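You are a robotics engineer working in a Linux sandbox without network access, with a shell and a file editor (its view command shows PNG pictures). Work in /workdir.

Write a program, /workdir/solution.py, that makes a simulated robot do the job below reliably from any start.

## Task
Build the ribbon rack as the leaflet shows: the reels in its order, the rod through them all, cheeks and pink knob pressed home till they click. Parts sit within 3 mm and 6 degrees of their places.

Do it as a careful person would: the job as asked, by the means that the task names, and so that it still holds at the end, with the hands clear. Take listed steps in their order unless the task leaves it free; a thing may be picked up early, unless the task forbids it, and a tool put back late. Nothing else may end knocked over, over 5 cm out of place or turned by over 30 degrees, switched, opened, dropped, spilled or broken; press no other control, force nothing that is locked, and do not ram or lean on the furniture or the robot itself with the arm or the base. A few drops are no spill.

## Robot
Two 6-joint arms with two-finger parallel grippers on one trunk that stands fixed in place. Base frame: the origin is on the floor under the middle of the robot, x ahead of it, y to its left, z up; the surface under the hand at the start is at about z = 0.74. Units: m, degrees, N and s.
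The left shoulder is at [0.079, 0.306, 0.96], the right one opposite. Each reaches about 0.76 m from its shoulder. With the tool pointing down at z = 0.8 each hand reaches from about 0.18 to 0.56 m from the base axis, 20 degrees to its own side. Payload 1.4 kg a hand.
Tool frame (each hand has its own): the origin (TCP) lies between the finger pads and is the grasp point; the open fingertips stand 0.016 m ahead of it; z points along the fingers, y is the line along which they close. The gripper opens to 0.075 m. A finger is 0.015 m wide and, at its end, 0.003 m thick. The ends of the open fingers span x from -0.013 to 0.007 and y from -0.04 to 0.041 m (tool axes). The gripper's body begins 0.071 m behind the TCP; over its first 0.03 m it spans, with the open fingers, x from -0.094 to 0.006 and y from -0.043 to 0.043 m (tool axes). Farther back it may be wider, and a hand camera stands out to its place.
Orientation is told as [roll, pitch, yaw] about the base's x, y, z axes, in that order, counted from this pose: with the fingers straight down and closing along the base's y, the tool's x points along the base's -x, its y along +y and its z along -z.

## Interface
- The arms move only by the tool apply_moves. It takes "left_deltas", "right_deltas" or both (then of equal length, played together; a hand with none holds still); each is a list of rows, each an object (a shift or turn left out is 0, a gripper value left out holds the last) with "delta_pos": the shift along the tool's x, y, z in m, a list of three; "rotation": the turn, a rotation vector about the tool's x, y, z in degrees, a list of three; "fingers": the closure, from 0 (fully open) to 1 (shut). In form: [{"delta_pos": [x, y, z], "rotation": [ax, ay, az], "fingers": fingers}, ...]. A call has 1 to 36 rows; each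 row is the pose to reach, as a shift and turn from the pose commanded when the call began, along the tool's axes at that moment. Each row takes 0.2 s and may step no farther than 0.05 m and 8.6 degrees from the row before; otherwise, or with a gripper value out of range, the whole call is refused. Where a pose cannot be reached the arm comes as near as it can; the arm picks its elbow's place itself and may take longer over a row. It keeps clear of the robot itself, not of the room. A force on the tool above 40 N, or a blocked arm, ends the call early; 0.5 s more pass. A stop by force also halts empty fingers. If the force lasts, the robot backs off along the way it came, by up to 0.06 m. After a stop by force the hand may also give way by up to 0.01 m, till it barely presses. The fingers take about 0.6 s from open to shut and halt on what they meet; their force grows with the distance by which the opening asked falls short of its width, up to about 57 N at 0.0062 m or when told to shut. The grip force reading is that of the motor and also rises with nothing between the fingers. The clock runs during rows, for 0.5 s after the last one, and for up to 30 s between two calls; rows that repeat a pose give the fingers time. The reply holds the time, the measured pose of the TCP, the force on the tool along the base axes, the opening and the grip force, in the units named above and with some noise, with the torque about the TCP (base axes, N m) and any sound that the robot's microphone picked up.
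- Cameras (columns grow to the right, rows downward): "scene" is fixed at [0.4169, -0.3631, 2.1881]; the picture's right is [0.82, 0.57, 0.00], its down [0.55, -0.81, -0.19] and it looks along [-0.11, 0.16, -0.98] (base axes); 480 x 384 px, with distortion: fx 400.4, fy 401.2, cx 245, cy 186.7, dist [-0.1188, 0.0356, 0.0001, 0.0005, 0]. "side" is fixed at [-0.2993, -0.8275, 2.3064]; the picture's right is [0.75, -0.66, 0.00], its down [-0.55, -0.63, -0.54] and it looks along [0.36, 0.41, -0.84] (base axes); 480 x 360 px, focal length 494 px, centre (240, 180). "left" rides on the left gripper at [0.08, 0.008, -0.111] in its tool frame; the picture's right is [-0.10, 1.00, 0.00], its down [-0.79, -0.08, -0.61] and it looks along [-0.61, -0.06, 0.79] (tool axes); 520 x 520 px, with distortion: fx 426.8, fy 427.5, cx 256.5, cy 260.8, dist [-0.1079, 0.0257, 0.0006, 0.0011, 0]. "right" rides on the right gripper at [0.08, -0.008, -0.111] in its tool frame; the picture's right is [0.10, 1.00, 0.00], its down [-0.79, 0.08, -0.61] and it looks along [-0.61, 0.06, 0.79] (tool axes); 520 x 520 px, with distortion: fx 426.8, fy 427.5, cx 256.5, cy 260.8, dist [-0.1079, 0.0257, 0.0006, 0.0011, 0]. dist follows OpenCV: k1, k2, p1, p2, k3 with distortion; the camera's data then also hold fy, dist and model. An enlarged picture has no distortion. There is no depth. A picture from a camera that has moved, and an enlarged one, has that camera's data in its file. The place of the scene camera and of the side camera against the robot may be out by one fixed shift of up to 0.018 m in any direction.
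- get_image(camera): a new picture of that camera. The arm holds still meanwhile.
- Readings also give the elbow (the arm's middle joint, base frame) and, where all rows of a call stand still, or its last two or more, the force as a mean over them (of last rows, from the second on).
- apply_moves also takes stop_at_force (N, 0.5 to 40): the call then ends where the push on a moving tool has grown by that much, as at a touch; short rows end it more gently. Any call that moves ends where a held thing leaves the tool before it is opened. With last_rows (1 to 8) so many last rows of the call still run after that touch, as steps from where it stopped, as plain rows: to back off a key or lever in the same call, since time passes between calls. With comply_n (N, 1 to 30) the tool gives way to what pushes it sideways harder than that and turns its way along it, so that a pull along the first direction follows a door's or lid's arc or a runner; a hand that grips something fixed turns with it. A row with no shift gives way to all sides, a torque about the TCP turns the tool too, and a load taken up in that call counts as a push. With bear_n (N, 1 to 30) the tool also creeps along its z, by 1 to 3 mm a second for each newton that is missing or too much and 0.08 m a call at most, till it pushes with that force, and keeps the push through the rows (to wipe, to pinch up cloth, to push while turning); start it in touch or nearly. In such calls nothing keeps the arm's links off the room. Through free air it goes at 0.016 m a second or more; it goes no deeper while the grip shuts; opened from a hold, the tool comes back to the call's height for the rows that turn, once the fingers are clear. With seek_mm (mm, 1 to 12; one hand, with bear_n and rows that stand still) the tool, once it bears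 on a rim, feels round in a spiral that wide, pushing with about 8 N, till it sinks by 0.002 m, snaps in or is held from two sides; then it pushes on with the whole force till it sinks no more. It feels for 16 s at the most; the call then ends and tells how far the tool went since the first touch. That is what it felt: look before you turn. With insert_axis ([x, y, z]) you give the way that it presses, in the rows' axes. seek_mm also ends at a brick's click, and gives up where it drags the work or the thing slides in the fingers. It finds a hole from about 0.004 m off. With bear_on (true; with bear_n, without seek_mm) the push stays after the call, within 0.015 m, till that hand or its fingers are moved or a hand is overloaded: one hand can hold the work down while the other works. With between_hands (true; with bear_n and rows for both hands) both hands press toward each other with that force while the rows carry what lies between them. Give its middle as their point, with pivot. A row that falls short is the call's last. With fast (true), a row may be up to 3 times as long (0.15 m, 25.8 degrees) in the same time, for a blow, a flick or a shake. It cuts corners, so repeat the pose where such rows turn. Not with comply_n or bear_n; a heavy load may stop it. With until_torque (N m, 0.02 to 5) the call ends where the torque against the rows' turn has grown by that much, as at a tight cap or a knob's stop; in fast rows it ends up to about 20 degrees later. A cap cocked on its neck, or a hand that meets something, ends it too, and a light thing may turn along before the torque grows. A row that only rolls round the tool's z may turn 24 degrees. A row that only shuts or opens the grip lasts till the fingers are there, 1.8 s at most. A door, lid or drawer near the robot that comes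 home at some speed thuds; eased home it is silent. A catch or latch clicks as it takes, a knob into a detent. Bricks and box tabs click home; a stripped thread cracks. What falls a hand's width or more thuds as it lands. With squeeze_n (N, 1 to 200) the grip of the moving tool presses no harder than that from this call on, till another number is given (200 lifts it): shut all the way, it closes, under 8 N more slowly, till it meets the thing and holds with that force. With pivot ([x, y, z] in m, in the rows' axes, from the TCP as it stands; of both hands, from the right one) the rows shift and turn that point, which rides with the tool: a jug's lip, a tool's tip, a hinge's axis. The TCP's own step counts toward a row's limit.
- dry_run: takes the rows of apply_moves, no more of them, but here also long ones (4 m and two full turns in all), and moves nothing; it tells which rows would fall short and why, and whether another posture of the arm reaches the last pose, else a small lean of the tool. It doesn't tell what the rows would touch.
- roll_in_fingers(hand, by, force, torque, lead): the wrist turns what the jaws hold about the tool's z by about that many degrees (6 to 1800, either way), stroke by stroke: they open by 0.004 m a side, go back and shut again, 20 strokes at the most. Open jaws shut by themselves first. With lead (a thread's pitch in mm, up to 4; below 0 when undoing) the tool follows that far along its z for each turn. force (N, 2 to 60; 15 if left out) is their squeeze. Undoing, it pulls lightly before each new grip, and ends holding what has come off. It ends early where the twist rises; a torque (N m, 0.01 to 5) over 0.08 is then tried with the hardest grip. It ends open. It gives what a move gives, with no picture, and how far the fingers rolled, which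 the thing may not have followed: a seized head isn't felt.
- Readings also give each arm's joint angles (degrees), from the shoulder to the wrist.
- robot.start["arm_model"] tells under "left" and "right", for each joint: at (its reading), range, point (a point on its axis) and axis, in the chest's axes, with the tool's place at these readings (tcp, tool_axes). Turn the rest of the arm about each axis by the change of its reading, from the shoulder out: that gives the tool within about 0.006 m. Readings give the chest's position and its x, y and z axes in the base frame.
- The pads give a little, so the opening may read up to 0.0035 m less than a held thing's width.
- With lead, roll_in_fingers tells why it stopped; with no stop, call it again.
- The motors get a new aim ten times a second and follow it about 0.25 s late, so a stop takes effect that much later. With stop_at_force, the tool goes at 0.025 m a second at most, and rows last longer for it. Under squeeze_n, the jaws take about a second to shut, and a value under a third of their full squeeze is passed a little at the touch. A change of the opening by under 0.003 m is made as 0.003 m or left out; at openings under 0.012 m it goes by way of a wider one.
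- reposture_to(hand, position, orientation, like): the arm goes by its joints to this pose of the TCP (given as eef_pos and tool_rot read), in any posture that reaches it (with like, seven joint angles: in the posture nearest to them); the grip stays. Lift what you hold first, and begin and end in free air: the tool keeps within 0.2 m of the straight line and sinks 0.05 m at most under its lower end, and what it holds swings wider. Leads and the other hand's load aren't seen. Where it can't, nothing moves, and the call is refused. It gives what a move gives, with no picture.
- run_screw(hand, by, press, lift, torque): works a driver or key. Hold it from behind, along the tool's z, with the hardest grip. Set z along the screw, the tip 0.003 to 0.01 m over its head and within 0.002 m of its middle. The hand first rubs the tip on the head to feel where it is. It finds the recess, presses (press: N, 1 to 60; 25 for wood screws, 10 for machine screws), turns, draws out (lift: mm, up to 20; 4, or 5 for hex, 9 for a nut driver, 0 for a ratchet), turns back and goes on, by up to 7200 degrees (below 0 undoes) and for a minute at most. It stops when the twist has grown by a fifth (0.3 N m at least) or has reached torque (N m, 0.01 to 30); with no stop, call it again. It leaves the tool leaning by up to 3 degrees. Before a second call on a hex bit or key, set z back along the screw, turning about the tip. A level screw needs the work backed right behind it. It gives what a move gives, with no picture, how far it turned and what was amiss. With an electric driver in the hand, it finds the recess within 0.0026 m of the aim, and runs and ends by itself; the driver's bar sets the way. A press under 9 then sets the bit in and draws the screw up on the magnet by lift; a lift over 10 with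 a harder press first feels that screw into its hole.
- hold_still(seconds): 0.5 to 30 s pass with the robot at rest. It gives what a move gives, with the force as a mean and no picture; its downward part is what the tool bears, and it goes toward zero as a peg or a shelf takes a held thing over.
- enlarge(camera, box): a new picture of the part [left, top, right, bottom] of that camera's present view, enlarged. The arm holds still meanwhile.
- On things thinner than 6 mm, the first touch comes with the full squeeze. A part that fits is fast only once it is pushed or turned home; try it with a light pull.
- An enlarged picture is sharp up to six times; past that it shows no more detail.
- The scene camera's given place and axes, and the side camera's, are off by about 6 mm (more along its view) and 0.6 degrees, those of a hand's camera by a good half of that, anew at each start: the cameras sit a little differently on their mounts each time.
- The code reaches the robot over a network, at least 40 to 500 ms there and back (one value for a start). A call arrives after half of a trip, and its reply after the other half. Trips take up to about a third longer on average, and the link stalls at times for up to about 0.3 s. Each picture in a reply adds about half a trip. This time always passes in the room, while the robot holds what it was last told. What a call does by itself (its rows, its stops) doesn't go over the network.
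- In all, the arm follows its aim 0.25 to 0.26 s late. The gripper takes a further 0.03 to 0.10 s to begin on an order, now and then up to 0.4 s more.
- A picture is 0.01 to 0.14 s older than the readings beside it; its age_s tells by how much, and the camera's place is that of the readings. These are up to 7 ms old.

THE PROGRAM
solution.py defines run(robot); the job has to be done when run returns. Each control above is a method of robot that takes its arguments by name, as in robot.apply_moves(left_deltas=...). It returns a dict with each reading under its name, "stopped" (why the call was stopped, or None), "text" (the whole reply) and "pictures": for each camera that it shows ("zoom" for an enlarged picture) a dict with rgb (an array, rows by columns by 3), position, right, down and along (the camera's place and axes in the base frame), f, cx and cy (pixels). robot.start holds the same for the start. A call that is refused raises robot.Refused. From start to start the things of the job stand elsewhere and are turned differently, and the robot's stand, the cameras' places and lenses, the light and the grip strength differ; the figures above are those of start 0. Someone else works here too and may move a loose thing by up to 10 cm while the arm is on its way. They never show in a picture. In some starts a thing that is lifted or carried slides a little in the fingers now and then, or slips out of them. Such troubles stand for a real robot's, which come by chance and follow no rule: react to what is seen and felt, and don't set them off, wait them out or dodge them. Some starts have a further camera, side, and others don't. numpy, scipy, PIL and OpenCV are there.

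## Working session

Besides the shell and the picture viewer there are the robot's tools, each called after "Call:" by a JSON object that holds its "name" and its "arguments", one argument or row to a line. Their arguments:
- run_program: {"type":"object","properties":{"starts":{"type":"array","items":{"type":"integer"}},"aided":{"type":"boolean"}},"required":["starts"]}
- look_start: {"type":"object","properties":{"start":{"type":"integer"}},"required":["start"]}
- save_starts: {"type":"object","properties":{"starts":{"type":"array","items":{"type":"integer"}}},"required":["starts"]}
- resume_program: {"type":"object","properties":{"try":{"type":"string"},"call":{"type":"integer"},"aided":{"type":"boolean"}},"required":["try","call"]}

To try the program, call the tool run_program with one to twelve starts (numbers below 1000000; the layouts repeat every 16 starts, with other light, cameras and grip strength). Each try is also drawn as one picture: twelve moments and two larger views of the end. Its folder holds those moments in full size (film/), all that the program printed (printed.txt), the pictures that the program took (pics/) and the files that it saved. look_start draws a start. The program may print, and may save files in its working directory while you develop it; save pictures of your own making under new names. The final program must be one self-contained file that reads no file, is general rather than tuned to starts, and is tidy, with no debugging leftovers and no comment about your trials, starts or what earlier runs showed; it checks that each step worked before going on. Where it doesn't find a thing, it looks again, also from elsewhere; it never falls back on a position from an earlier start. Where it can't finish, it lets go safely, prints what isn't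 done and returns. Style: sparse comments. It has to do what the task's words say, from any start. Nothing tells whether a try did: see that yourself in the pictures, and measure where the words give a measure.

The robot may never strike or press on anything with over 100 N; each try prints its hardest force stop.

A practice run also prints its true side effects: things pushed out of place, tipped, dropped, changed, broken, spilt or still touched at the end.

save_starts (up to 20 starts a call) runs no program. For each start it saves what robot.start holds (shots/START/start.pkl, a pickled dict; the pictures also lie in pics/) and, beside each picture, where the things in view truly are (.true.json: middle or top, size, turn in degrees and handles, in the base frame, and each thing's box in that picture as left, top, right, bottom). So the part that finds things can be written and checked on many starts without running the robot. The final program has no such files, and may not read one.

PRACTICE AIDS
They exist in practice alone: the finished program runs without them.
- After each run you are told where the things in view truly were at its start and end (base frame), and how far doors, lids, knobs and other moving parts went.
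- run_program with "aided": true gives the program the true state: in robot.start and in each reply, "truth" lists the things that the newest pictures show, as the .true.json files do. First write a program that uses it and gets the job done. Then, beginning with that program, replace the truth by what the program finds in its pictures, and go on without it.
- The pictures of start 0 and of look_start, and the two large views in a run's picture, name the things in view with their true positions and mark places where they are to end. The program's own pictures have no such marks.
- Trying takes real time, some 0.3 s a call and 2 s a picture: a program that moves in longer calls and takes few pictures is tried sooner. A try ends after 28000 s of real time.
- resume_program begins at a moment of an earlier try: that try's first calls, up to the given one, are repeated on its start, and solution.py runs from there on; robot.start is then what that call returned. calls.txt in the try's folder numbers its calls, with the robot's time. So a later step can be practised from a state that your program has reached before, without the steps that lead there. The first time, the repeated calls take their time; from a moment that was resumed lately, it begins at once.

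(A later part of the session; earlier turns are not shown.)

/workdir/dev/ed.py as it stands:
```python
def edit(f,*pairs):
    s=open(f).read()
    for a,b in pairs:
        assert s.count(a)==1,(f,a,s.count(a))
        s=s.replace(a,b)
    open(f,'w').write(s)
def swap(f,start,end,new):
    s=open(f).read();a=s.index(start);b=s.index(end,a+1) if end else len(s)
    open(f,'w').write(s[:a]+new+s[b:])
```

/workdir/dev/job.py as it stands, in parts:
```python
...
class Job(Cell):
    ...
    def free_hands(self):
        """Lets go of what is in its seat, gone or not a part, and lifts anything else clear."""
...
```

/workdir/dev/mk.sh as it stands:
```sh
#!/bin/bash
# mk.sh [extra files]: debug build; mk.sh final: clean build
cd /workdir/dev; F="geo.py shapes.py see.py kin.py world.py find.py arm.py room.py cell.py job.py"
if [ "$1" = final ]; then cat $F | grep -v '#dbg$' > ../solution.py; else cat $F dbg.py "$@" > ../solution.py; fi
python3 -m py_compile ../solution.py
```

```bash
cd /workdir/dev && cat job.py && cat dbg.py
```

```text
# ---------------------------------------------------------------- the job

DIVIDERS = [entry for k in (-1.5, -0.5, 0.5, 1.5) for entry in
            fan((0, k * PITCH, 29), (0, 180), 3, {11: abs(k) - 0.5}, range(-20, 50, 5))]
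LEAD = 115  # mm by which the aim may lie beyond the tool in a push
FREE = (0, 0, 0)
SETBACKS, REPEATS = 20, 5
SETBACKS, REPEATS = 8, 3  #dbg


def tilted(point, about_x, about_y=0, about_z=0):
    return at(*point) @ spin(X, about_x) @ spin(Y, about_y) @ spin(Z, about_z) @ inv(at(*point))


class Load:
    """A held part on its way to its seat. Offsets are poses counted from the seat."""

    def __init__(self, base, hand, turn):
        self.base, self.hand, self.part, self.turn = base, hand, hand.held, turn

    def tool(self, offset):
        return self.base.T @ self.part.seat @ offset @ self.turn @ inv(self.part.local)

    def error(self, offset=pose()):
        """In mm and degrees."""
        return gap_of(self.part.seat @ offset, self.part.on(self.base) @ inv(self.turn)) / doubt(1, 1)


class Job(Cell):
    def stations(self):
        """Free places to which the base can be drawn, its own first."""
        relief = self.relief(self.base, *self.base.children())
        free = relief.within & (relief.widen(9) < self.table.T[2, 3] + 2 * MM)
        foot = wire(self.base.solids[:1], 10)
        here = self.base.T
        goals = [flat(here[0, 3] + dx * MM, here[1, 3] + dy * MM, yaw * DEG, here[2, 3])
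                 for dx in range(-175, 76, 25) for dy in range(-75, 76, 25) for yaw in (-30, -20, -10, -5, 0, 6, 12, 18)]
        return [here] + [goal for goal in goals if all(
            free[relief.index(apply(here @ nudge(gap_of(here, goal) * share), foot))].all() for share in (1, 0.75, 0.5))]

    def place_base(self, *stages):
        """Draws the base to where the hands best reach the parts of the first stage, and if it can be, of the next."""
        stations = self.stations()

        def costs(parts):
            total = np.zeros(len(stations))
            for part in parts:
                picks = {hand: np.minimum(self.holds(hand, part, part.T, [LIFT], self.relief(part))[0], 12) + part.kind.costs
                         for hand in self.hands_for(part)}
                total += [min((self.seat_costs(hand, part, station) + pick).min() for hand, pick in picks.items())
                          for station in stations]
                if part is self.knob:
                    total += [self.pressing_grip(self.rod, station @ self.rod.seat)[0] for station in stations]
            return total

        now, later = (costs([part for part in parts if not part.fitted]) for parts in (stages + ([],))[:2])
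        drawing = np.array([0] + [3 + miss(station, self.base.T) / 70 for station in stations[1:]])
        best = np.argmin(drawing + now + np.minimum(later, later.min() + 3))
        say('station', len(stations), now[0], later[0], '->', now[best], later[best], later.min(), self.base.T[:2, 3] * 1000, round(yaw_of(self.base.T) / DEG), stations[best][:2, 3] * 1000, round(yaw_of(stations[best]) / DEG))  #dbg
        if best:
            self.draw_base(stations[best])

    def draw_base(self, goal):
        shift, relief = inv(self.base.T) @ goal, self.relief()
        handles = Kind(DIVIDERS + [(cheek.seat @ hold, width, 8 + cost) for cheek in self.cheeks if cheek.fitted
                                   for hold, width, cost in fan((0, 0, 6), (0, 180), 9.8, {0: 0}, range(-20, 50, 5))])
        costs = {hand: handles.costs + rate(hand, self.base.T @ handles.grips, [LIFT], relief, [opened(handles.widths)])
                 + rate(hand, goal @ handles.grips, [LIFT]) for hand in self.hands}
        hand = min(costs, key=lambda hand: costs[hand].min())
        k = costs[hand].argmin()
        say('handle', hand.name, costs[hand][k], tool_words(self.base.T @ handles.grips[k]))  #dbg
        if np.isinf(costs[hand][k]):
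            return
        self.grasp(hand, self.base, handles.grips[k], handles.widths[k])
        hold, start = hand.on(self.base), self.base.T
        self.feed(hand, [(start @ shift @ hold, 0 * Z)], 8)
        moved = hand.T @ inv(hold)
        self.base.local = flat(moved[0, 3], moved[1, 3], yaw_of(moved))
        self.base.loosen(upright(4, 3))
        self.release(hand)
        self.look(hand, self.base)
        say('drawn', mmdeg(gap_of(start @ shift, self.base.T)))  #dbg

    def bring(self, part, offset):
        """Fetches a part and holds it at an offset from its seat."""
        hand = self.fetch(part)

        def plan():
            nearly = pose(-0.002 * part.push(self.base.T)) @ self.base.T @ part.seat
            cost, turn = self.turned(hand, nearly, part.ways(self.base.T), part.kind.flips, self.relief())
            if np.isinf(cost):
                part.well_held = False
                raise Setback(f'the {part.name} cannot be set in its place in this grip')
            return Load(self.base, hand, turn)

        self.travel(hand, self.aloft(hand, plan().tool(offset)))
        self.look(hand, self.base)
        if (part.support or 0) < FOUND:
            part.well_held = False
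            raise Setback(f'the {part.name} does not sit in the fingers')
        return plan()

    def lead(self, load, stages, step):
        """Leads a load through stages of (offset, push along the base's axes)."""
        self.feed(load.hand, [(load.tool(offset), self.base.T[:3, :3] @ push) for offset, push in stages], step)

    def post(self, watcher, point, yaws, leans):
        """Sets the hand that has nothing to do where it can watch a point from the side."""
        yaws = yaw_of(self.base.T) / DEG - watcher.sign * np.array(yaws)
        self.track(self.behold(watcher, point, yaws, leans, 430, alone=False), self.base)

    def touched(self, hand):
        """Looks again after the held part has met the base."""
        self.base.loosen(upright(3, 1.5))
        hand.loosen(np.full(6, 0.2 * DEG))
        self.look(hand, self.base)

    def leave(self, hand):
        """Lets go of a part in its seat and makes sure that it is there."""
        part = hand.held
        part.fitted = True
        if part is self.rod:
            return self.release(hand, self.base, at(y=part.on(self.base)[1, 3] / MM, z=AXIS_Z), SEATED)
        self.release(hand, self.base, part.seat, SEATED)
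        self.look(hand, part)
        error = gap_of(part.seat, part.local) / doubt(1, 1)
        say('  left', error)  #dbg
        if not part.clicked and (np.linalg.norm(error[:3]) > 4 + 4 * (part is self.knob) or np.hypot(error[3], error[5]) > 6):
            part.fitted = False
            part.put(self.table, part.on(self.table), FALLEN)
            raise Setback(f'the {part.name} does not sit in its place')

    def press(self, part, *hands):
        """Pushes with growing force, and rocks the tool, till the part clicks. Then lets go."""
        aims, mark = {hand: hand.aim for hand in hands}, len(self.clicks) - 1
        part.presses += 1
        for force in (8, 11, 14, 17, 20, 23, 26):
            plans = {}
            for hand in hands:
                lead = aims[hand] + hand.give(force * hand.held.push(self.base.T)) - hand.q
                lead *= min(1, LEAD / miss(hand.chain.forward(hand.q + lead), hand.chain.forward(hand.q)))
                rocks = [hand.nearest(hand.T @ spin(axis, 2)) - hand.nearest(hand.T) for axis in (X, Y, -X, -Y)] * (force > 17)
                plans[hand] = [*np.linspace(hand.aim, hand.q + lead, 4)[1:], *(hand.q + lead + rock for rock in rocks), hand.q + lead]
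            self.play(plans, rest=2)
            say('  press', force, *[miss(hand.chain.forward(hand.aim), hand.chain.forward(hand.q)) for hand in hands], *[Load(self.base, hand, pose()).error()[:3] for hand in hands])  #dbg
            if max(self.clicks[mark:]) > self.clicks[mark]:
                part.clicked, part.presses = True, 1
                break
        self.relax(*hands)
        for hand in hands:
            self.leave(hand)

    def secure(self):
        """Presses again till as many clicks stand as parts need them, first those parts that gave none."""
        parts = [part for part in self.parts if part.fitted and part.kind.clicks]
        while self.clicks[-1] < len(parts):
            part = min(parts, key=lambda part: part.presses + 2 * part.clicked)
            if part.presses + 2 * part.clicked > 3:
                return
            self.park(*self.hands)
            hands = [self.back_rod()] if part is self.knob else []
            self.press(part, *hands, self.regrip(part))

    def fit_cheek(self, cheek):
        """The tenon goes in by one corner, is drawn against two walls of the slot and then set upright."""
        out = np.sign(cheek.seat[1, 3])
        load = self.bring(cheek, at(0, 5 * out, 52))
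        hand, watcher = load.hand, self.other(load.hand)
        # Drawn the way in which a push makes the soft arm sink, the corner stays in the slot.
        rise = hand.rise() @ self.base.T[:3, :3]
        side, dip = -np.sign(rise[0]), max(0, -out * rise[1])

        def corner(x, y, z, pitch=12, roll=6):
            return at(side * x, out * y, 12 + z) @ tilted((13 * side, 4.9 * out, -43), -out * roll, side * pitch)

        def legs(z):
            return [[(corner(-8, 3.5, z + 4), FREE), (corner(-8, 3.5, z), FREE),
                     (corner(-8, -6, z - 1 - dip), (0, -1, 0)), (corner(-8, -5, min(z, 0) - 3.5 - dip), (0, -1, 0))],
                    [(corner(-5, 0, -6), (1, 0, -0.5)), (corner(2, 2, -8, 12, 4), (3.5, 0.7, -1))],
                    [(corner(1, 1, -9, 6, 2), (2, 0.5, -4)), (pose(), (0, 0, -3.5))]]

        hover = corner(-8, 3.5, 14)
        self.move(hand, load.tool(corner(-8, 3.5, 40)), 8)
        self.post(watcher, cheek.T[:3, 3] - 0.05 * Z, (75, 60, 45), (40, 30, 50))
        self.look(hand, self.base)
        for height in (1, 1, -1, 1, 2.5, -1, 0):
            self.move(hand, load.tool(hover), 6)
            self.look(hand, self.base)
            view = self.zoom(watcher.camera, cheek.T[:3, 3] - 0.025 * Z, 70)
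            self.track(view, self.base)
            self.refit(view, cheek, IN_HAND, 0.85)
            say('  hover', load.error(hover))  #dbg
            if np.abs(load.error(hover)).max() < 6:
                for stages in legs(height):
                    self.lead(load, [(offset, np.multiply(push, (side, out, 1))) for offset, push in stages], 1.5)
                    say('     corner', (apply(inv(cheek.seat) @ cheek.on(self.base) @ inv(load.turn), np.array([13 * side, out * 4.9, -43]) * MM) / MM - [13 * side, out * 4.9, -31]) * [side, out, 1])  #dbg
                self.relax(hand)
                self.touched(hand)
                say('  fed', load.error())  #dbg
                if load.error()[2] < 7 and np.hypot(*load.error()[:2]) < 10:
                    return self.press(cheek, hand)
            self.move(hand, raised(hand.T, 40 - load.error()[2]), 5, rest=0)
        cheek.well_held = False
        raise Setback(f'the {cheek.name} does not enter its slot')

    def fit_reel(self, reel):
        """A reel goes down along its cheek, or aslant: one rim enters, is led to its wall, and the other follows."""
        def rim(side, y, z, tilt=10):
            return at(0, y, z) @ tilted((0, side * 15, -26), -side * tilt)

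        def legs(z):
            down = [(at(z=5), FREE), (at(z=-1.5), (0, 0, -1))]
            left, right = ([(at(0, 3 * side, height), (0, side, 0)) for height in (24, 11)] + down for side in (1, -1))
            if reel is self.reels[0]:
                return [left]
            if reel is self.reels[-1]:
                return [[(rim(1, -2, 48 + z), FREE), (rim(1, 5, 47.5 + z), (0, 1, 0)), (rim(1, 3.5, 41, 5), (0, 0.5, 0)),
                         (at(0, 1.3, 31), FREE)], right]
            return [[(rim(-1, 3.5, 24), FREE), (rim(-1, 3.5, 13.5 + z), FREE), (rim(-1, -3, 13 + z), (0, -1, 0)),
                     (rim(-1, -1.5, 9, 4), (0, -1, 0))] + down]

        above, hover = {self.reels[0]: (at(0, -9, 62), at(0, -6, 30)),
                        self.reels[-1]: (rim(1, -2, 72), rim(1, -2, 60))}.get(reel, (rim(-1, -7, 62), rim(-1, -2, 30)))
        load = self.bring(reel, above)
        hand = load.hand
        for height in (0, -2, 0, 1.5, -4, 0, -2):
            self.move(hand, load.tool(above), 6, rest=0)
            self.move(hand, load.tool(hover), 5)
            self.look(hand, self.base)
            say('  hover', load.error(hover))  #dbg
            if load.error(hover)[2] < 8:
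                for stages in legs(height):
                    self.lead(load, stages, 2)
                    say('  led', load.error())  #dbg
                    if load.error(stages[-1][0])[2] > 9:
                        break
            self.touched(hand)
            say('  fed', load.error())  #dbg
            if load.error()[2] < 6:
                return self.leave(hand)
            self.relax(hand)
            self.move(hand, raised(hand.T, max(5, -load.error(above)[2])), 6)
        reel.well_held = False
        raise Setback(f'the {reel.name} does not enter its bay')

    def watch(self, load):
        """Looks at the base and a load. Along the rod the left camera sees little, so the right one looks first."""
        support, hidden = 0, load.part is self.rod and load.error()[1] < 150
        for hand in dict.fromkeys((self.right, load.hand)):
            view = self.picture(hand.camera)
            self.refit(view, self.base, [np.zeros(6)] if support > FOUND else [np.zeros(6), 4 * self.base.slack], 0.65)
            support = max(support, self.base.support or 0)
            self.refit(view, load.part, IN_HAND[:1] if hidden else IN_HAND, 0.85)
        if support < FAINT:
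            raise Setback('the base is not where it was')

    def aim_at(self, load, offset, point):
        """Holds a load at an offset, till one of its points is well on the line of the rod."""
        for tolerance in (1.6, 1.8, 2, 2.2, 2.4):
            self.move(load.hand, load.tool(pose(0.008 * unit(load.part.entry) + 0.005 * Z) @ offset), 6, rest=0)
            self.move(load.hand, load.tool(offset), 3)
            self.watch(load)
            error = load.error(offset)
            error = error[:3] + np.cross(error[3:] * DEG, point)
            say('  aim', error, load.error(offset))  #dbg
            if np.hypot(error[0], error[2]) < tolerance:
                break

    def push_rod(self, rod, stages):
        """Returns by how many mm the rod still stands out."""
        before = self.base.T  #dbg
        self.lead(rod, stages, 4)
        self.base.loosen(doubt((3, 10, 0), (0, 0, 1.5)))
        rod.hand.loosen(np.full(6, 0.2 * DEG))
        self.watch(rod)
        say('  fed', stages[-1][0][1, 3] * 1000, rod.error(), 'base', mmdeg(gap_of(before, self.base.T))[[0, 1, 5]], 'hand', self.rod.local[:3, 3] * 1000, self.rod.local[:3, 1] * 57)  #dbg
        return rod.error()[1]

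    def thread(self, rod, face, dip):
        """Gets the rod's tip past a face. A tip that sticks is drawn back and tried all round."""
        for lift, swing in [(0, 0), (0, -1), (0, 1), (1, 0), (-1, 0)] * 2:
            if rod.error()[1] > 204:
                self.aim_at(rod, at(0, 212, 0.7), (0, -216.5, 0))
                stages = [(at(0, 196, 1.2), FREE)]
            else:
                slant = tilted((0, -15.5, 0), dip - lift, 0, swing)
                stages = [(slant @ at(y=y), (0, -0.5, 0)) for y in (face, face - 17)]
            out = self.push_rod(rod, stages)
            if out < face - 2:
                return
            if out < 200:
                self.move(rod.hand, rod.tool(at(y=min(out + 14, 201))), 4)
                self.watch(rod)
        rod.part.well_held = False
        raise Setback('the rod does not go through')

    def seat_rod(self, rod):
        for push in (1.5, 2.5, 2.5):
            if self.push_rod(rod, [(at(y=-1), (0, -push, 0))]) < 6:
                break

    def fit_rod(self, rod):
        """The rod goes in part by part, its tip a little low, as the bores of the reels are."""
        if not any(hand.held for hand in self.hands):
            self.inspect()
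            if self.in_lane(apply(self.knob.T, self.knob.points)):
                self.take(self.knob, direct=False)
        load = self.bring(rod, at(0, 232, 12))
        self.post(self.right, apply(self.base.T, (0, 0.12, 0.05)), (45, 60, 30, 75), (20, 10, 30))
        for face, dip in ((206, 0), (195, 0.5), (161, 1), (127, 1), (93, 1), (59, 0.5), (28, 0)):
            self.thread(load, face, dip)
        self.seat_rod(load)
        self.leave(load.hand)

    def back_rod(self):
        """The left hand pushes the rod's head home and holds it against the push on the knob."""
        rod = Load(self.base, self.regrip(self.rod), pose())
        self.seat_rod(rod)
        return rod.hand

    def fit_knob(self, knob):
        load = self.bring(knob, at(0, -42, 8))
        rod = Load(self.base, self.back_rod(), pose())
        for push, short in ((1.5, 7), (2.5, 7), (2.5, 8), (3.5, 9), (3.5, 11), (3.5, 11)):
            self.aim_at(load, at(y=-26), (0, 12, 0))
            self.lead(load, [(at(y=1), (0, push, 0))], 2.5)
            self.base.loosen(upright(3, 1))
            self.track(self.picture(self.right.camera), self.base)
            say('  fed', load.error(), rod.error())  #dbg
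            if rod.error()[1] - load.error()[1] < short:
                # Upright fingers would press on the cheek.
                if knob.local[2, 1] < 0.6:
                    self.leave(self.right)
                    self.regrip(knob)
                return self.press(knob, *self.hands)
            self.relax(*self.hands)
        knob.well_held = False
        raise Setback('the knob does not go on')

    def inspect(self):
        """Looks whether all that was fitted still sits in its place, and closely at what does not show."""
        self.check(self.from_above(self.base.T[:3, 3] + 0.05 * Z, 320), self.base)
        say('inspect', *[(part.support or 0) * 10 for part in self.parts if part.fitted])  #dbg
        for part in [part for part in self.reels + [self.knob] if part.fitted and (part.support or 0) < FOUND]:
            self.check(self.from_above(part.T[:3, 3], 260), part)

    def free_hands(self):
        """Lets go of what is in its seat, gone or not a part, and lifts anything else clear."""
        for hand in self.hands:
            if hand.emptied():
                hand.held.lost, hand.held.fitted = True, False
                self.release(hand, self.table, hand.held.on(self.table), FALLEN)
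            elif hand.held and (hand.held.fitted or self.seated(hand.held)):
                self.leave(hand)
            elif hand.shut and not hand.held:
                self.release(hand)
        for hand in self.hands:
            if hand.held:
                self.relax(hand)
                self.withdraw(hand)

    def build(self):
        """Finds out where everything is and goes on from there."""
        self.free_hands()
        self.survey()
        steps = {CHEEK: self.fit_cheek, REEL: self.fit_reel, ROD: self.fit_rod, KNOB: self.fit_knob}
        stages = self.cheeks, self.parts[2:]
        for k, parts in enumerate(stages):
            if not all(part.fitted for part in parts) and not any(hand.held for hand in self.hands):
                self.place_base(*stages[k:])
            for part in parts:
                if not part.fitted:
                    steps[part.kind](part)
                self.secure()
        self.inspect()
        self.park(*self.hands)

    def give_up(self):
        with suppress(Setback):
            self.free_hands()
        for hand in self.hands:
            with suppress(Setback):
                if hand.held:
                    self.lay(hand)
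                self.park(hand)
        missing = [part.name for part in self.parts if part.lost or not part.fitted]
        print('Not fitted: ' + ', '.join(missing) if missing else 'All is fitted, but the last check could not be made.')


def run(robot):
    job = Job(robot)
    while len(job.setbacks) < SETBACKS and max(map(job.setbacks.count, job.setbacks), default=0) < REPEATS:
        try:
            job.build()
            print('The rack is built.' if job.clicks[-1] >= 3 else 'The rack is put together, but not all clicks were heard.')
            return
        except Exception as setback:
            if not isinstance(setback, Setback): say(traceback.format_exc(-3));print('BUG')  #dbg
            job.setbacks.append(str(setback))
            print(f'Setback: {setback}')
            say('SETBACK', setback)  #dbg
    job.give_up()
import pickle, time, traceback
np.set_printoptions(precision=1,suppress=True,linewidth=200)
import os
_out=open(os.environ.get('OUT','out.txt'),'w')
def say(*a): print(f'[{len(TAP.log)-1}]',*[round(float(x),1) if isinstance(x,float) else x for x in a],file=_out,flush=True)
class Tap:
    def __init__(s,robot): s.r=robot;s.start=robot.start;s.log=[('start',{},robot.start)];s.Refused=robot.Refused;globals()['TAP']=s
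    def __getattr__(s,name):
        def f(**k):
            r=getattr(s.r,name)(**k);s.log.append((name,k,r))
            ex=[l for l in r['text'].split('\n') if not l.startswith(('left_','right_','chest','time_s','taken')) and 'allow' not in l and 'times' not in l]
            if ex: say('  !',ex)
            return r
        return f
    def save(s): pickle.dump(s.log,open('log.pkl','wb'));pickle.dump(STATES,open('states.pkl','wb'))
def mmdeg(d): return d*np.r_[[1000]*3,[1/DEG]*3]
def sig(a,b): G=a.motion_on(b);return mmdeg(np.sqrt(np.abs(np.diag(G@a.world.P@G.T))))
def _overlay(view,sets,s=1.5,gamma=0.7):
    im=cv2.resize((255*(view.rgb/255.)**gamma).astype(np.uint8),None,fx=s,fy=s,interpolation=cv2.INTER_CUBIC)
    for e,T in sets:
        if not len(e.points): continue
        px,n,off,w=e.match(T,2)
        for p,o,ww,vg in zip(px,off,w,e.vague):
            cv2.circle(im,tuple(int(v) for v in ((p+.5)*s-.5)*16),12,(0,255,0) if ww>.25 and abs(o)<1.5 else ((255,200,0) if vg else (255,0,0)),-1,cv2.LINE_AA,4)
    return im
STATES={}
KEEP=('local','offset','q','gap','aim','sag','way','fitted','mount','rubbing','lost','reading','slack','shut','well_held','clicked','presses')
def snap(w): return dict(P=w.P.copy(),things=[dict({k:np.copy(getattr(t,k)) for k in KEEP if hasattr(t,k)},parent=w.things.index(t.parent) if t.parent else None,held=w.things.index(t.held) if getattr(t,'held',None) else None) for t in w.things])
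def unsnap(w,s):
    w.P=s['P'].copy()
    for t,d in zip(w.things,s['things']):
        for k in KEEP:
            if k in d: setattr(t,k,d[k].copy() if d[k].ndim else d[k].item())
        t.parent=None if d['parent'] is None else w.things[d['parent']]
        if isinstance(t,Hand): t.held=None if d['held'] is None else w.things[d['held']];t.solids=hand_solids(round(t.gap*2)/2,t.sign)
_picture=Rig.picture
def _dpicture(self,camera,*a,**k):
    v=_picture(self,camera,*a,**k);STATES[len(TAP.log)-1]=dict(snap(self.world),camera=camera.name,outline=getattr(self,'outline',None));return v
Rig.picture=_dpicture
_track=World.track
def _dtrack(self,view,group,*a,**k):
    before=[t.on(view.camera) for t in group];t0=time.process_time()
    r=_track(self,view,group,*a,**k);n=len(TAP.log)-1
    say(f'      ~{view.camera.name}:',' '.join(f'{t.name}={t.support:.2f}' for t in group if t.support is not None),'moved',mmdeg(gap_of(before[0],group[0].on(view.camera))),f'{time.process_time()-t0:.1f}s')
    view.sets=getattr(view,'sets',[])+[(self.edges(view,t),t.on(view.camera)) for t in group]
    if not os.environ.get('NOOV'): cv2.imwrite(f'ov_{n:03d}.jpg',_overlay(view,view.sets)[...,::-1])
    return r
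World.track=_dtrack

def tool_words(T): return f'yaw {np.degrees(np.arctan2(-T[0,1],T[1,1])):.0f} lean {-np.degrees(np.arcsin(T[2,0])):.0f} slope {np.degrees(np.arcsin(T[2,1])):.0f}'
def TRIAL(): return False
_run=run
def run(robot):
    robot=Tap(robot)
    try: _run(robot)
    except Exception: say(traceback.format_exc(-4))
    finally: robot.save()
def show_clues(clues,place):
    if os.environ.get('NOOV'): return
    c=clues[-1];im=c.view.rgb.copy();w=cv2.resize(c.worth[...,MATERIALS.index(c.part.solids[0].material)],im.shape[1::-1])
    w=np.dstack([(127+127*w).astype(np.uint8)]*3)
    for p in c.view.project(apply(inv(c.stand.T@c.eye)@place,c.part.points)): 
        for i in (im,w): cv2.circle(i,(int(p[0]),int(p[1])),0,(255,0,255),-1)
    cv2.imwrite(f'clue_{len(TAP.log)-1:03d}.jpg',np.hstack([im,w])[...,::-1])
```

```bash
cd /workdir/dev && python3 - <<'E'
from ed import edit
edit('job.py',("""        with suppress(Setback):
            self.free_hands()
        for hand in self.hands:
            with suppress(Setback):""","""        with suppress(Exception):
            self.free_hands()
        for hand in self.hands:
            with suppress(Exception):"""))
E
./mk.sh && tail -5 ../solution.py | cut -c1-100 && cat sum.py o.sh
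```

```text
    c=clues[-1];im=c.view.rgb.copy();w=cv2.resize(c.worth[...,MATERIALS.index(c.part.solids[0].mater
    w=np.dstack([(127+127*w).astype(np.uint8)]*3)
    for p in c.view.project(apply(inv(c.stand.T@c.eye)@place,c.part.points)): 
        for i in (im,w): cv2.circle(i,(int(p[0]),int(p[1])),0,(255,0,255),-1)
    cv2.imwrite(f'clue_{len(TAP.log)-1:03d}.jpg',np.hstack([im,w])[...,::-1])
import re,sys,glob
for d in sorted(glob.glob(f'/workdir/runs/{sys.argv[1]}_start*'),key=lambda d:int(d.split('start')[-1])):
    out=[];clicks=0
    for l in open(d+'/out.txt'):
        m=re.match(r'\[(\d+)\] +(\S+) ?(.*)',l)
        if not m: continue
        n,k,r=m.groups()
        clicks+=len(re.findall('snap|click',r))-len(re.findall('pop',r)) if k=='!' else 0
        if k=='route': out.append([r.split()[0][:3]+('' if 'True' in r else '*'),0,0,[]])
        if not out: continue
        if k in('hover','aim'): out[-1][1]+=1
        if k=='fed': out[-1][2]+=1
        if k=='press': out[-1][3]=[r.split()[0]]
        if k=='SETBACK': out[-1][0]+='!'
        if k=='regrip': out[-1][0]+='r'
    print(d.split('start')[-1],f'clicks {clicks}:',' '.join(a+(f":{b}/{c}" if (b,c) not in((1,1),(0,0)) else '')+(f"@{d[0]}" if d else '') for a,b,c,d in out))
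#!/bin/bash
# o.sh RUN [start]: short log
for d in /workdir/runs/$1_start${2:-*}; do echo "== $d"; grep -v -e '  ~' -e '  lag' -e candidate $d/out.txt | sed 's/ \+/ /g;s/\[ /[/g;s/-0\. /0. /g' | cut -c1-${W:-150}; done
```

Call:
{"name": "run_program", "arguments": {
  "starts": [75,76,77,78,79,80,81,82,83,84,85,86]
}}

```text
start 75: the program ran to its end; ended at 721 s after 295 calls; force stops 0; side effects: none; picture: runs/036_start75/film.png
truly, at the start (base frame, m): ribbon rack base middle [0.514, 0.024, 0.759], turned -88.0 degrees; red ribbon reel middle [0.515, -0.368, 0.775], turned -6.0 degrees; yellow ribbon reel middle [0.399, -0.321, 0.775], turned -6.0 degrees; green ribbon reel middle [0.53, -0.218, 0.775], turned -5.0 degrees; blue ribbon reel middle [0.407, -0.241, 0.775], turned -5.0 degrees; purple ribbon reel middle [0.523, -0.293, 0.775], turned -6.0 degrees; rack rod middle [0.392, 0.306, 0.774], turned 18.0 degrees; rack cheek middle [0.522, 0.396, 0.782], turned -72.0 degrees; rack cheek middle [0.552, 0.301, 0.782], turned -72.0 degrees; end knob middle [0.487, 0.269, 0.764], turned 18.0 degrees; ribbon rack frame parts board middle [0.48, 0.33, 0.756], turned -72.0 degrees; ribbon rack reel parts board middle [0.463, -0.287, 0.754], turned -96.0 degrees
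truly, at the end (base frame, m): ribbon rack base middle [0.396, 0.026, 0.759], turned -85.0 degrees; red ribbon reel middle [0.39, 0.093, 0.787], turned 5.0 degrees; yellow ribbon reel middle [0.393, 0.059, 0.787], turned 5.0 degrees; green ribbon reel middle [0.396, 0.025, 0.787], turned 5.0 degrees; blue ribbon reel middle [0.399, -0.008, 0.787], turned 5.0 degrees; purple ribbon reel middle [0.402, -0.043, 0.787], turned 5.0 degrees; rack rod middle [0.396, 0.029, 0.79], turned 5.0 degrees; rack cheek middle [0.388, 0.114, 0.78], turned -86.0 degrees; rack cheek middle [0.403, -0.063, 0.78], turned -84.0 degrees; end knob middle [0.405, -0.08, 0.79], turned 5.0 degrees; ribbon rack frame parts board middle [0.48, 0.33, 0.756], turned -72.0 degrees; ribbon rack reel parts board middle [0.464, -0.287, 0.754], turned -96.0 degrees
The rack is built.

start 76: the program ran to its end; ended at 683 s after 318 calls; force stops 0; side effects: none; picture: runs/036_start76/film.png
truly, at the start (base frame, m): ribbon rack base middle [0.42, 0.016, 0.759], turned -96.0 degrees; red ribbon reel middle [0.444, -0.368, 0.775], turned 3.0 degrees; yellow ribbon reel middle [0.322, -0.339, 0.775], turned 3.0 degrees; green ribbon reel middle [0.436, -0.218, 0.775], turned 4.0 degrees; blue ribbon reel middle [0.318, -0.259, 0.775], turned 3.0 degrees; purple ribbon reel middle [0.44, -0.293, 0.775], turned 3.0 degrees; rack rod middle [0.263, 0.322, 0.774], turned -5.0 degrees; rack cheek middle [0.417, 0.357, 0.782], turned -95.0 degrees; rack cheek middle [0.409, 0.257, 0.782], turned -95.0 degrees; end knob middle [0.337, 0.253, 0.764], turned -4.0 degrees; ribbon rack reel parts board middle [0.38, -0.296, 0.754], turned -87.0 degrees; ribbon rack frame parts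 board middle [0.353, 0.312, 0.756], turned -95.0 degrees; leaflet middle [0.703, -0.017, 0.873], turned -79.0 degrees
truly, at the end (base frame, m): ribbon rack base middle [0.367, -0.037, 0.759], turned -92.0 degrees; red ribbon reel middle [0.369, 0.032, 0.787], turned -2.0 degrees; yellow ribbon reel middle [0.368, -0.002, 0.787], turned -2.0 degrees; green ribbon reel middle [0.367, -0.037, 0.787], turned -2.0 degrees; blue ribbon reel middle [0.366, -0.071, 0.787], turned -2.0 degrees; purple ribbon reel middle [0.365, -0.105, 0.787], turned -2.0 degrees; rack rod middle [0.367, -0.034, 0.79], turned -2.0 degrees; rack cheek middle [0.37, 0.052, 0.78], turned -93.0 degrees; rack cheek middle [0.364, -0.126, 0.78], turned -91.0 degrees; end knob middle [0.364, -0.143, 0.79], turned -2.0 degrees; ribbon rack frame parts board middle [0.353, 0.312, 0.756], turned -94.0 degrees; ribbon rack reel parts board middle [0.381, -0.296, 0.754], turned -87.0 degrees; doll quilt middle [0.591, -0.532, 0.759], its own corners [[0.567, -0.575, 0.741], [0.502, -0.521, 0.741], [0.722, -0.533, 0.741], [0.674, -0.647, 0.741]], 26% lying open
The rack is built.

start 77: the program ran to its end; ended at 899 s after 350 calls; force stops 0; side effects: none; picture: runs/036_start77/film.png
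truly, at the start (base frame, m): ribbon rack base middle [0.418, 0.056, 0.759], turned -87.0 degrees; red ribbon reel middle [0.429, -0.339, 0.775], turned -2.0 degrees; yellow ribbon reel middle [0.311, -0.3, 0.775], turned -2.0 degrees; green ribbon reel middle [0.435, -0.189, 0.775], turned -1.0 degrees; blue ribbon reel middle [0.314, -0.22, 0.775], turned -2.0 degrees; purple ribbon reel middle [0.432, -0.264, 0.775], turned -2.0 degrees; rack rod middle [0.283, 0.368, 0.774], turned 13.0 degrees; rack cheek middle [0.42, 0.447, 0.782], turned -77.0 degrees; rack cheek middle [0.442, 0.349, 0.782], turned -77.0 degrees; end knob middle [0.374, 0.324, 0.764], turned 13.0 degrees; ribbon rack reel parts board middle [0.372, -0.262, 0.754], turned -92.0 degrees; ribbon rack frame parts board middle [0.373, 0.385, 0.756], turned -77.0 degrees
truly, at the end (base frame, m): ribbon rack base middle [0.374, 0.01, 0.759], turned -82.0 degrees; red ribbon reel middle [0.364, 0.077, 0.787], turned 8.0 degrees; yellow ribbon reel middle [0.369, 0.044, 0.787], turned 8.0 degrees; green ribbon reel middle [0.374, 0.01, 0.787], turned 8.0 degrees; blue ribbon reel middle [0.379, -0.023, 0.787], turned 8.0 degrees; purple ribbon reel middle [0.384, -0.058, 0.787], turned 8.0 degrees; rack rod middle [0.373, 0.013, 0.79], turned 8.0 degrees; rack cheek middle [0.361, 0.098, 0.78], turned -83.0 degrees; rack cheek middle [0.387, -0.078, 0.78], turned -81.0 degrees; end knob middle [0.389, -0.095, 0.79], turned 8.0 degrees; ribbon rack frame parts board middle [0.372, 0.385, 0.756], turned -77.0 degrees; ribbon rack reel parts board middle [0.372, -0.262, 0.754], turned -92.0 degrees; doll quilt middle [0.591, -0.482, 0.759], its own corners [[0.567, -0.524, 0.741], [0.502, -0.471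, 0.741], [0.723, -0.482, 0.741], [0.675, -0.597, 0.741]], 26% lying open
The rack is built.

start 78: the program ran to its end; ended at 730 s after 309 calls; force stops 0; side effects: none; picture: runs/036_start78/film.png
truly, at the start (base frame, m): ribbon rack base middle [0.47, 0.022, 0.759], turned -84.0 degrees; red ribbon reel middle [0.484, -0.377, 0.775], turned 5.0 degrees; yellow ribbon reel middle [0.361, -0.352, 0.775], turned 5.0 degrees; green ribbon reel middle [0.471, -0.227, 0.775], turned 6.0 degrees; blue ribbon reel middle [0.354, -0.273, 0.775], turned 5.0 degrees; purple ribbon reel middle [0.478, -0.302, 0.775], turned 5.0 degrees; rack rod middle [0.352, 0.316, 0.774], turned 8.0 degrees; rack cheek middle [0.495, 0.384, 0.782], turned -82.0 degrees; rack cheek middle [0.509, 0.285, 0.782], turned -82.0 degrees; end knob middle [0.439, 0.265, 0.764], turned 8.0 degrees; ribbon rack frame parts board middle [0.443, 0.326, 0.756], turned -82.0 degrees; ribbon rack reel parts board middle [0.418, -0.307, 0.754], turned -85.0 degrees
truly, at the end (base frame, m): ribbon rack base middle [0.384, 0.021, 0.759], turned -84.0 degrees; red ribbon reel middle [0.378, 0.088, 0.787], turned 6.0 degrees; yellow ribbon reel middle [0.381, 0.054, 0.787], turned 7.0 degrees; green ribbon reel middle [0.384, 0.02, 0.787], turned 6.0 degrees; blue ribbon reel middle [0.388, -0.014, 0.787], turned 6.0 degrees; purple ribbon reel middle [0.391, -0.047, 0.787], turned 6.0 degrees; rack rod middle [0.384, 0.023, 0.79], turned 6.0 degrees; rack cheek middle [0.376, 0.109, 0.78], turned -85.0 degrees; rack cheek middle [0.393, -0.068, 0.78], turned -84.0 degrees; end knob middle [0.395, -0.085, 0.79], turned 6.0 degrees; ribbon rack reel parts board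 middle [0.418, -0.307, 0.754], turned -85.0 degrees; ribbon rack frame parts board middle [0.443, 0.326, 0.756], turned -82.0 degrees; doll quilt middle [0.641, -0.532, 0.759], its own corners [[0.617, -0.575, 0.741], [0.552, -0.521, 0.741], [0.772, -0.533, 0.741], [0.724, -0.647, 0.741]], 26% lying open
Setback: the base is not where it was
The rack is built.

start 79: the program ran to its end; ended at 919 s after 389 calls; force stops 0; side effects: none; picture: runs/036_start79/film.png
truly, at the start (base frame, m): ribbon rack base middle [0.49, -0.062, 0.759], turned -108.0 degrees; red ribbon reel middle [0.521, -0.425, 0.775], turned -2.0 degrees; yellow ribbon reel middle [0.402, -0.384, 0.775], turned -2.0 degrees; green ribbon reel middle [0.527, -0.275, 0.775], turned -2.0 degrees; blue ribbon reel middle [0.406, -0.305, 0.775], turned -2.0 degrees; purple ribbon reel middle [0.524, -0.35, 0.775], turned -2.0 degrees; rack rod middle [0.391, 0.297, 0.774], turned -11.0 degrees; rack cheek middle [0.548, 0.313, 0.782], turned -101.0 degrees; rack cheek middle [0.529, 0.215, 0.782], turned -101.0 degrees; end knob middle [0.456, 0.219, 0.764], turned -11.0 degrees; ribbon rack frame parts board middle [0.48, 0.276, 0.756], turned -101.0 degrees; ribbon rack reel parts board middle [0.464, -0.347, 0.754], turned -92.0 degrees
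truly, at the end (base frame, m): ribbon rack base middle [0.397, 0.007, 0.759], turned -92.0 degrees; red ribbon reel middle [0.399, 0.075, 0.787], turned -2.0 degrees; yellow ribbon reel middle [0.398, 0.04, 0.787], turned -2.0 degrees; green ribbon reel middle [0.397, 0.006, 0.787], turned -2.0 degrees; blue ribbon reel middle [0.396, -0.028, 0.787], turned -2.0 degrees; purple ribbon reel middle [0.395, -0.062, 0.787], turned -2.0 degrees; rack rod middle [0.397, 0.01, 0.79], turned -2.0 degrees; rack cheek middle [0.399, 0.096, 0.78], turned -93.0 degrees; rack cheek middle [0.395, -0.082, 0.78], turned -91.0 degrees; end knob middle [0.394, -0.099, 0.79], turned 178.0 degrees; ribbon rack reel parts board middle [0.465, -0.347, 0.754], turned -92.0 degrees; ribbon rack frame parts board middle [0.48, 0.276, 0.756], turned -101.0 degrees
Setback: the knob is not where it was
The rack is built.

start 80: the program ran to its end; ended at 769 s after 345 calls; force stops 0; side effects: none; picture: runs/036_start80/film.png
truly, at the start (base frame, m): ribbon rack base middle [0.454, -0.146, 0.759], turned -90.0 degrees; red ribbon reel middle [0.467, -0.541, 0.775], turned -3.0 degrees; yellow ribbon reel middle [0.349, -0.5, 0.775], turned -3.0 degrees; green ribbon reel middle [0.474, -0.391, 0.775], turned -2.0 degrees; blue ribbon reel middle [0.353, -0.42, 0.775], turned -2.0 degrees; purple ribbon reel middle [0.471, -0.466, 0.775], turned -3.0 degrees; rack rod middle [0.328, 0.223, 0.774], turned -12.0 degrees; rack cheek middle [0.485, 0.237, 0.782], turned -102.0 degrees; rack cheek middle [0.464, 0.139, 0.782], turned -102.0 degrees; end knob middle [0.392, 0.144, 0.764], turned -12.0 degrees; ribbon rack frame parts board middle [0.416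, 0.201, 0.756], turned -102.0 degrees; ribbon rack reel parts board middle [0.411, -0.463, 0.754], turned -93.0 degrees; leaflet middle [0.696, -0.125, 0.873], turned -88.0 degrees
truly, at the end (base frame, m): ribbon rack base middle [0.403, -0.104, 0.759], turned -80.0 degrees; red ribbon reel middle [0.391, -0.037, 0.787], turned 10.0 degrees; yellow ribbon reel middle [0.397, -0.071, 0.787], turned 10.0 degrees; green ribbon reel middle [0.403, -0.104, 0.787], turned 10.0 degrees; blue ribbon reel middle [0.409, -0.138, 0.787], turned 10.0 degrees; purple ribbon reel middle [0.415, -0.171, 0.787], turned 10.0 degrees; rack rod middle [0.402, -0.101, 0.79], turned 10.0 degrees; rack cheek middle [0.387, -0.017, 0.78], turned -80.0 degrees; rack cheek middle [0.419, -0.192, 0.78], turned -79.0 degrees; end knob middle [0.422, -0.209, 0.79], turned 10.0 degrees; ribbon rack reel parts board middle [0.411, -0.463, 0.754], turned -93.0 degrees; ribbon rack frame parts board middle [0.416, 0.201, 0.756], turned -102.0 degrees
The rack is built.

start 81: the program ran to its end; ended at 834 s after 310 calls; force stops 0; side effects: none; picture: runs/036_start81/film.png
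truly, at the start (base frame, m): ribbon rack base middle [0.439, 0.073, 0.759], turned -110.0 degrees; red ribbon reel middle [0.49, -0.326, 0.775], turned -1.0 degrees; yellow ribbon reel middle [0.371, -0.289, 0.775], turned -1.0 degrees; green ribbon reel middle [0.493, -0.176, 0.775], turned 0.0 degrees; blue ribbon reel middle [0.372, -0.209, 0.775], turned -1.0 degrees; purple ribbon reel middle [0.491, -0.251, 0.775], turned -1.0 degrees; rack rod middle [0.319, 0.402, 0.774], turned -10.0 degrees; rack cheek middle [0.476, 0.42, 0.782], turned -100.0 degrees; rack cheek middle [0.458, 0.322, 0.782], turned -100.0 degrees; end knob middle [0.386, 0.325, 0.764], turned -10.0 degrees; ribbon rack frame parts board middle [0.408, 0.382, 0.756], turned -100.0 degrees; ribbon rack reel parts board middle [0.431, -0.25, 0.754], turned -91.0 degrees
truly, at the end (base frame, m): ribbon rack base middle [0.362, 0.026, 0.759], turned -77.0 degrees; red ribbon reel middle [0.347, 0.092, 0.787], turned 13.0 degrees; yellow ribbon reel middle [0.355, 0.059, 0.787], turned 13.0 degrees; green ribbon reel middle [0.362, 0.025, 0.787], turned 13.0 degrees; blue ribbon reel middle [0.37, -0.008, 0.787], turned 13.0 degrees; purple ribbon reel middle [0.377, -0.041, 0.787], turned 13.0 degrees; rack rod middle [0.361, 0.028, 0.79], turned 13.0 degrees; rack cheek middle [0.342, 0.112, 0.78], turned -78.0 degrees; rack cheek middle [0.382, -0.061, 0.78], turned -77.0 degrees; end knob middle [0.386, -0.078, 0.79], turned 13.0 degrees; ribbon rack frame parts board middle [0.408, 0.382, 0.756], turned -100.0 degrees; ribbon rack reel parts board middle [0.433, -0.25, 0.754], turned -91.0 degrees; doll quilt middle [0.641, -0.482, 0.759], its own corners [[0.617, -0.525, 0.741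], [0.552, -0.471, 0.741], [0.772, -0.483, 0.741], [0.724, -0.597, 0.741]], 26% lying open
The rack is built.

start 82: the program ran to its end; ended at 677 s after 304 calls; force stops 0; side effects: none; picture: runs/036_start82/film.png
truly, at the start (base frame, m): ribbon rack base middle [0.564, 0.041, 0.759], turned -94.0 degrees; red ribbon reel middle [0.569, -0.336, 0.775], turned 1.0 degrees; yellow ribbon reel middle [0.449, -0.302, 0.775], turned 1.0 degrees; green ribbon reel middle [0.568, -0.186, 0.775], turned 2.0 degrees; blue ribbon reel middle [0.448, -0.222, 0.775], turned 1.0 degrees; purple ribbon reel middle [0.568, -0.261, 0.775], turned 1.0 degrees; rack rod middle [0.422, 0.355, 0.774], turned 6.0 degrees; rack cheek middle [0.568, 0.417, 0.782], turned -84.0 degrees; rack cheek middle [0.578, 0.317, 0.782], turned -84.0 degrees; end knob middle [0.507, 0.3, 0.764], turned 6.0 degrees; ribbon rack frame parts board middle [0.513, 0.361, 0.756], turned -84.0 degrees; ribbon rack reel parts board middle [0.508, -0.262, 0.754], turned -89.0 degrees
truly, at the end (base frame, m): ribbon rack base middle [0.438, 0.026, 0.759], turned -82.0 degrees; red ribbon reel middle [0.43, 0.093, 0.787], turned -172.0 degrees; yellow ribbon reel middle [0.434, 0.059, 0.787], turned 8.0 degrees; green ribbon reel middle [0.438, 0.026, 0.787], turned -172.0 degrees; blue ribbon reel middle [0.443, -0.008, 0.787], turned -173.0 degrees; purple ribbon reel middle [0.447, -0.042, 0.787], turned -173.0 degrees; rack rod middle [0.438, 0.029, 0.79], turned 8.0 degrees; rack cheek middle [0.427, 0.114, 0.78], turned -84.0 degrees; rack cheek middle [0.45, -0.063, 0.78], turned -82.0 degrees; end knob middle [0.452, -0.08, 0.79], turned 8.0 degrees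; ribbon rack frame parts board middle [0.513, 0.361, 0.756], turned -84.0 degrees; ribbon rack reel parts board middle [0.509, -0.262, 0.754], turned -89.0 degrees
The rack is built.

start 83: the program ran to its end; ended at 665 s after 303 calls; force stops 0; side effects: none; picture: runs/036_start83/film.png
truly, at the start (base frame, m): ribbon rack base middle [0.509, 0.02, 0.759], turned -112.0 degrees; red ribbon reel middle [0.533, -0.371, 0.775], turned -3.0 degrees; yellow ribbon reel middle [0.415, -0.328, 0.775], turned -3.0 degrees; green ribbon reel middle [0.542, -0.221, 0.775], turned -3.0 degrees; blue ribbon reel middle [0.42, -0.248, 0.775], turned -3.0 degrees; purple ribbon reel middle [0.537, -0.296, 0.775], turned -3.0 degrees; rack rod middle [0.388, 0.337, 0.774], turned 7.0 degrees; rack cheek middle [0.532, 0.402, 0.782], turned -83.0 degrees; rack cheek middle [0.544, 0.302, 0.782], turned -83.0 degrees; end knob middle [0.474, 0.284, 0.764], turned 7.0 degrees; ribbon rack reel parts board middle [0.477, -0.292, 0.754], turned -93.0 degrees; ribbon rack frame parts board middle [0.479, 0.345, 0.756], turned -83.0 degrees
truly, at the end (base frame, m): ribbon rack base middle [0.385, 0.02, 0.759], turned -92.0 degrees; red ribbon reel middle [0.387, 0.088, 0.787], turned -2.0 degrees; yellow ribbon reel middle [0.386, 0.054, 0.787], turned 179.0 degrees; green ribbon reel middle [0.386, 0.019, 0.787], turned -2.0 degrees; blue ribbon reel middle [0.385, -0.015, 0.787], turned 179.0 degrees; purple ribbon reel middle [0.384, -0.048, 0.787], turned 178.0 degrees; rack rod middle [0.385, 0.023, 0.79], turned -2.0 degrees; rack cheek middle [0.388, 0.109, 0.78], turned -93.0 degrees; rack cheek middle [0.383, -0.069, 0.78], turned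 -91.0 degrees; end knob middle [0.383, -0.086, 0.79], turned -1.0 degrees; ribbon rack reel parts board middle [0.479, -0.292, 0.754], turned -94.0 degrees; ribbon rack frame parts board middle [0.478, 0.344, 0.756], turned -83.0 degrees
The rack is built.

start 84: the program ran to its end; ended at 747 s after 284 calls; force stops 0; side effects: none; picture: runs/036_start84/film.png
truly, at the start (base frame, m): ribbon rack base middle [0.385, 0.003, 0.759], turned -94.0 degrees; red ribbon reel middle [0.413, -0.391, 0.775], turned 2.0 degrees; yellow ribbon reel middle [0.292, -0.359, 0.775], turned 2.0 degrees; green ribbon reel middle [0.408, -0.241, 0.775], turned 2.0 degrees; blue ribbon reel middle [0.289, -0.279, 0.775], turned 2.0 degrees; purple ribbon reel middle [0.411, -0.316, 0.775], turned 2.0 degrees; rack rod middle [0.297, 0.33, 0.774], turned 17.0 degrees; rack cheek middle [0.428, 0.42, 0.782], turned -73.0 degrees; rack cheek middle [0.457, 0.324, 0.782], turned -73.0 degrees; end knob middle [0.391, 0.293, 0.764], turned 17.0 degrees; ribbon rack reel parts board middle [0.351, -0.318, 0.754], turned -88.0 degrees; ribbon rack frame parts board middle [0.385, 0.354, 0.756], turned -73.0 degrees
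truly, at the end (base frame, m): ribbon rack base middle [0.383, 0.002, 0.759], turned -94.0 degrees; red ribbon reel middle [0.387, 0.069, 0.787], turned 177.0 degrees; yellow ribbon reel middle [0.385, 0.035, 0.787], turned 178.0 degrees; green ribbon reel middle [0.383, 0.001, 0.787], turned 177.0 degrees; blue ribbon reel middle [0.381, -0.033, 0.787], turned 175.0 degrees; purple ribbon reel middle [0.379, -0.067, 0.787], turned 177.0 degrees; rack rod middle [0.383, 0.004, 0.79], turned -3.0 degrees; rack cheek middle [0.389, 0.091, 0.78], turned -94.0 degrees; rack cheek middle [0.378, -0.087, 0.78], turned -93.0 degrees; end knob middle [0.377, -0.105, 0.79], turned -3.0 degrees; ribbon rack reel parts board middle [0.35, -0.318, 0.754], turned -88.0 degrees; ribbon rack frame parts board middle [0.385, 0.354, 0.756], turned -73.0 degrees; doll quilt middle [0.591, -0.532, 0.759], its own corners [[0.567, -0.575, 0.741], [0.502, -0.521, 0.741], [0.722, -0.533, 0.741], [0.674, -0.647, 0.741]], 26% lying open
The rack is built.

start 85: the program ran to its end; ended at 631 s after 281 calls; force stops 0; side effects: none; picture: runs/036_start85/film.png
truly, at the start (base frame, m): ribbon rack base middle [0.47, -0.057, 0.759], turned -91.0 degrees; red ribbon reel middle [0.451, -0.435, 0.775], turned -8.0 degrees; yellow ribbon reel middle [0.337, -0.383, 0.775], turned -8.0 degrees; green ribbon reel middle [0.472, -0.286, 0.775], turned -7.0 degrees; blue ribbon reel middle [0.348, -0.304, 0.775], turned -8.0 degrees; purple ribbon reel middle [0.462, -0.36, 0.775], turned -8.0 degrees; rack rod middle [0.342, 0.27, 0.774], turned 11.0 degrees; rack cheek middle [0.482, 0.344, 0.782], turned -79.0 degrees; rack cheek middle [0.501, 0.246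, 0.782], turned -79.0 degrees; end knob middle [0.432, 0.223, 0.764], turned 11.0 degrees; ribbon rack reel parts board middle [0.402, -0.352, 0.754], turned -98.0 degrees; ribbon rack frame parts board middle [0.432, 0.284, 0.756], turned -79.0 degrees; leaflet middle [0.748, -0.047, 0.873], turned -85.0 degrees
truly, at the end (base frame, m): ribbon rack base middle [0.38, -0.012, 0.759], turned -91.0 degrees; red ribbon reel middle [0.381, 0.056, 0.787], turned 0.0 degrees; yellow ribbon reel middle [0.38, 0.022, 0.787], turned -1.0 degrees; green ribbon reel middle [0.38, -0.012, 0.787], turned -1.0 degrees; blue ribbon reel middle [0.379, -0.046, 0.787], turned -1.0 degrees; purple ribbon reel middle [0.378, -0.08, 0.787], turned -1.0 degrees; rack rod middle [0.38, -0.009, 0.79], turned -1.0 degrees; rack cheek middle [0.381, 0.077, 0.78], turned -92.0 degrees; rack cheek middle [0.378, -0.101, 0.78], turned -90.0 degrees; end knob middle [0.378, -0.118, 0.79], turned 179.0 degrees; ribbon rack reel parts board middle [0.404, -0.352, 0.754], turned -98.0 degrees; ribbon rack frame parts board middle [0.432, 0.284, 0.756], turned -79.0 degrees; doll quilt middle [0.641, -0.582, 0.759], its own corners [[0.617, -0.625, 0.741], [0.552, -0.571, 0.741], [0.772, -0.583, 0.741], [0.724, -0.697, 0.741]], 26% lying open
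The rack is built.

start 86: the program ran to its end; ended at 709 s after 296 calls; force stops 0; side effects: none; picture: runs/036_start86/film.png
truly, at the start (base frame, m): ribbon rack base middle [0.473, 0.003, 0.759], turned -79.0 degrees; red ribbon reel middle [0.468, -0.371, 0.775], turned -4.0 degrees; yellow ribbon reel middle [0.351, -0.328, 0.775], turned -4.0 degrees; green ribbon reel middle [0.479, -0.222, 0.775], turned -3.0 degrees; blue ribbon reel middle [0.357, -0.248, 0.775], turned -4.0 degrees; purple ribbon reel middle [0.473, -0.296, 0.775], turned -4.0 degrees; rack rod middle [0.317, 0.354, 0.774], turned -4.0 degrees; rack cheek middle [0.47, 0.391, 0.782], turned -94.0 degrees; rack cheek middle [0.464, 0.291, 0.782], turned -94.0 degrees; end knob middle [0.391, 0.286, 0.764], turned -4.0 degrees; ribbon rack frame parts board middle [0.407, 0.345, 0.756], turned -94.0 degrees; ribbon rack reel parts board middle [0.414, -0.292, 0.754], turned -94.0 degrees
truly, at the end (base frame, m): ribbon rack base middle [0.382, 0.002, 0.759], turned -83.0 degrees; red ribbon reel middle [0.373, 0.069, 0.787], turned 7.0 degrees; yellow ribbon reel middle [0.377, 0.035, 0.787], turned -172.0 degrees; green ribbon reel middle [0.382, 0.001, 0.787], turned -173.0 degrees; blue ribbon reel middle [0.386, -0.032, 0.787], turned -173.0 degrees; purple ribbon reel middle [0.391, -0.067, 0.787], turned -172.0 degrees; rack rod middle [0.381, 0.005, 0.79], turned -172.0 degrees; rack cheek middle [0.37, 0.09, 0.78], turned -84.0 degrees; rack cheek middle [0.393, -0.086, 0.78], turned -82.0 degrees; end knob middle [0.396, -0.103, 0.79], turned 7.0 degrees; ribbon rack frame parts board middle [0.407, 0.345, 0.756], turned -94.0 degrees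; ribbon rack reel parts board middle [0.415, -0.292, 0.754], turned -94.0 degrees; doll quilt middle [0.641, -0.532, 0.759], its own corners [[0.617, -0.575, 0.741], [0.552, -0.521, 0.741], [0.772, -0.533, 0.741], [0.724, -0.647, 0.741]], 26% lying open
The rack is built.
```

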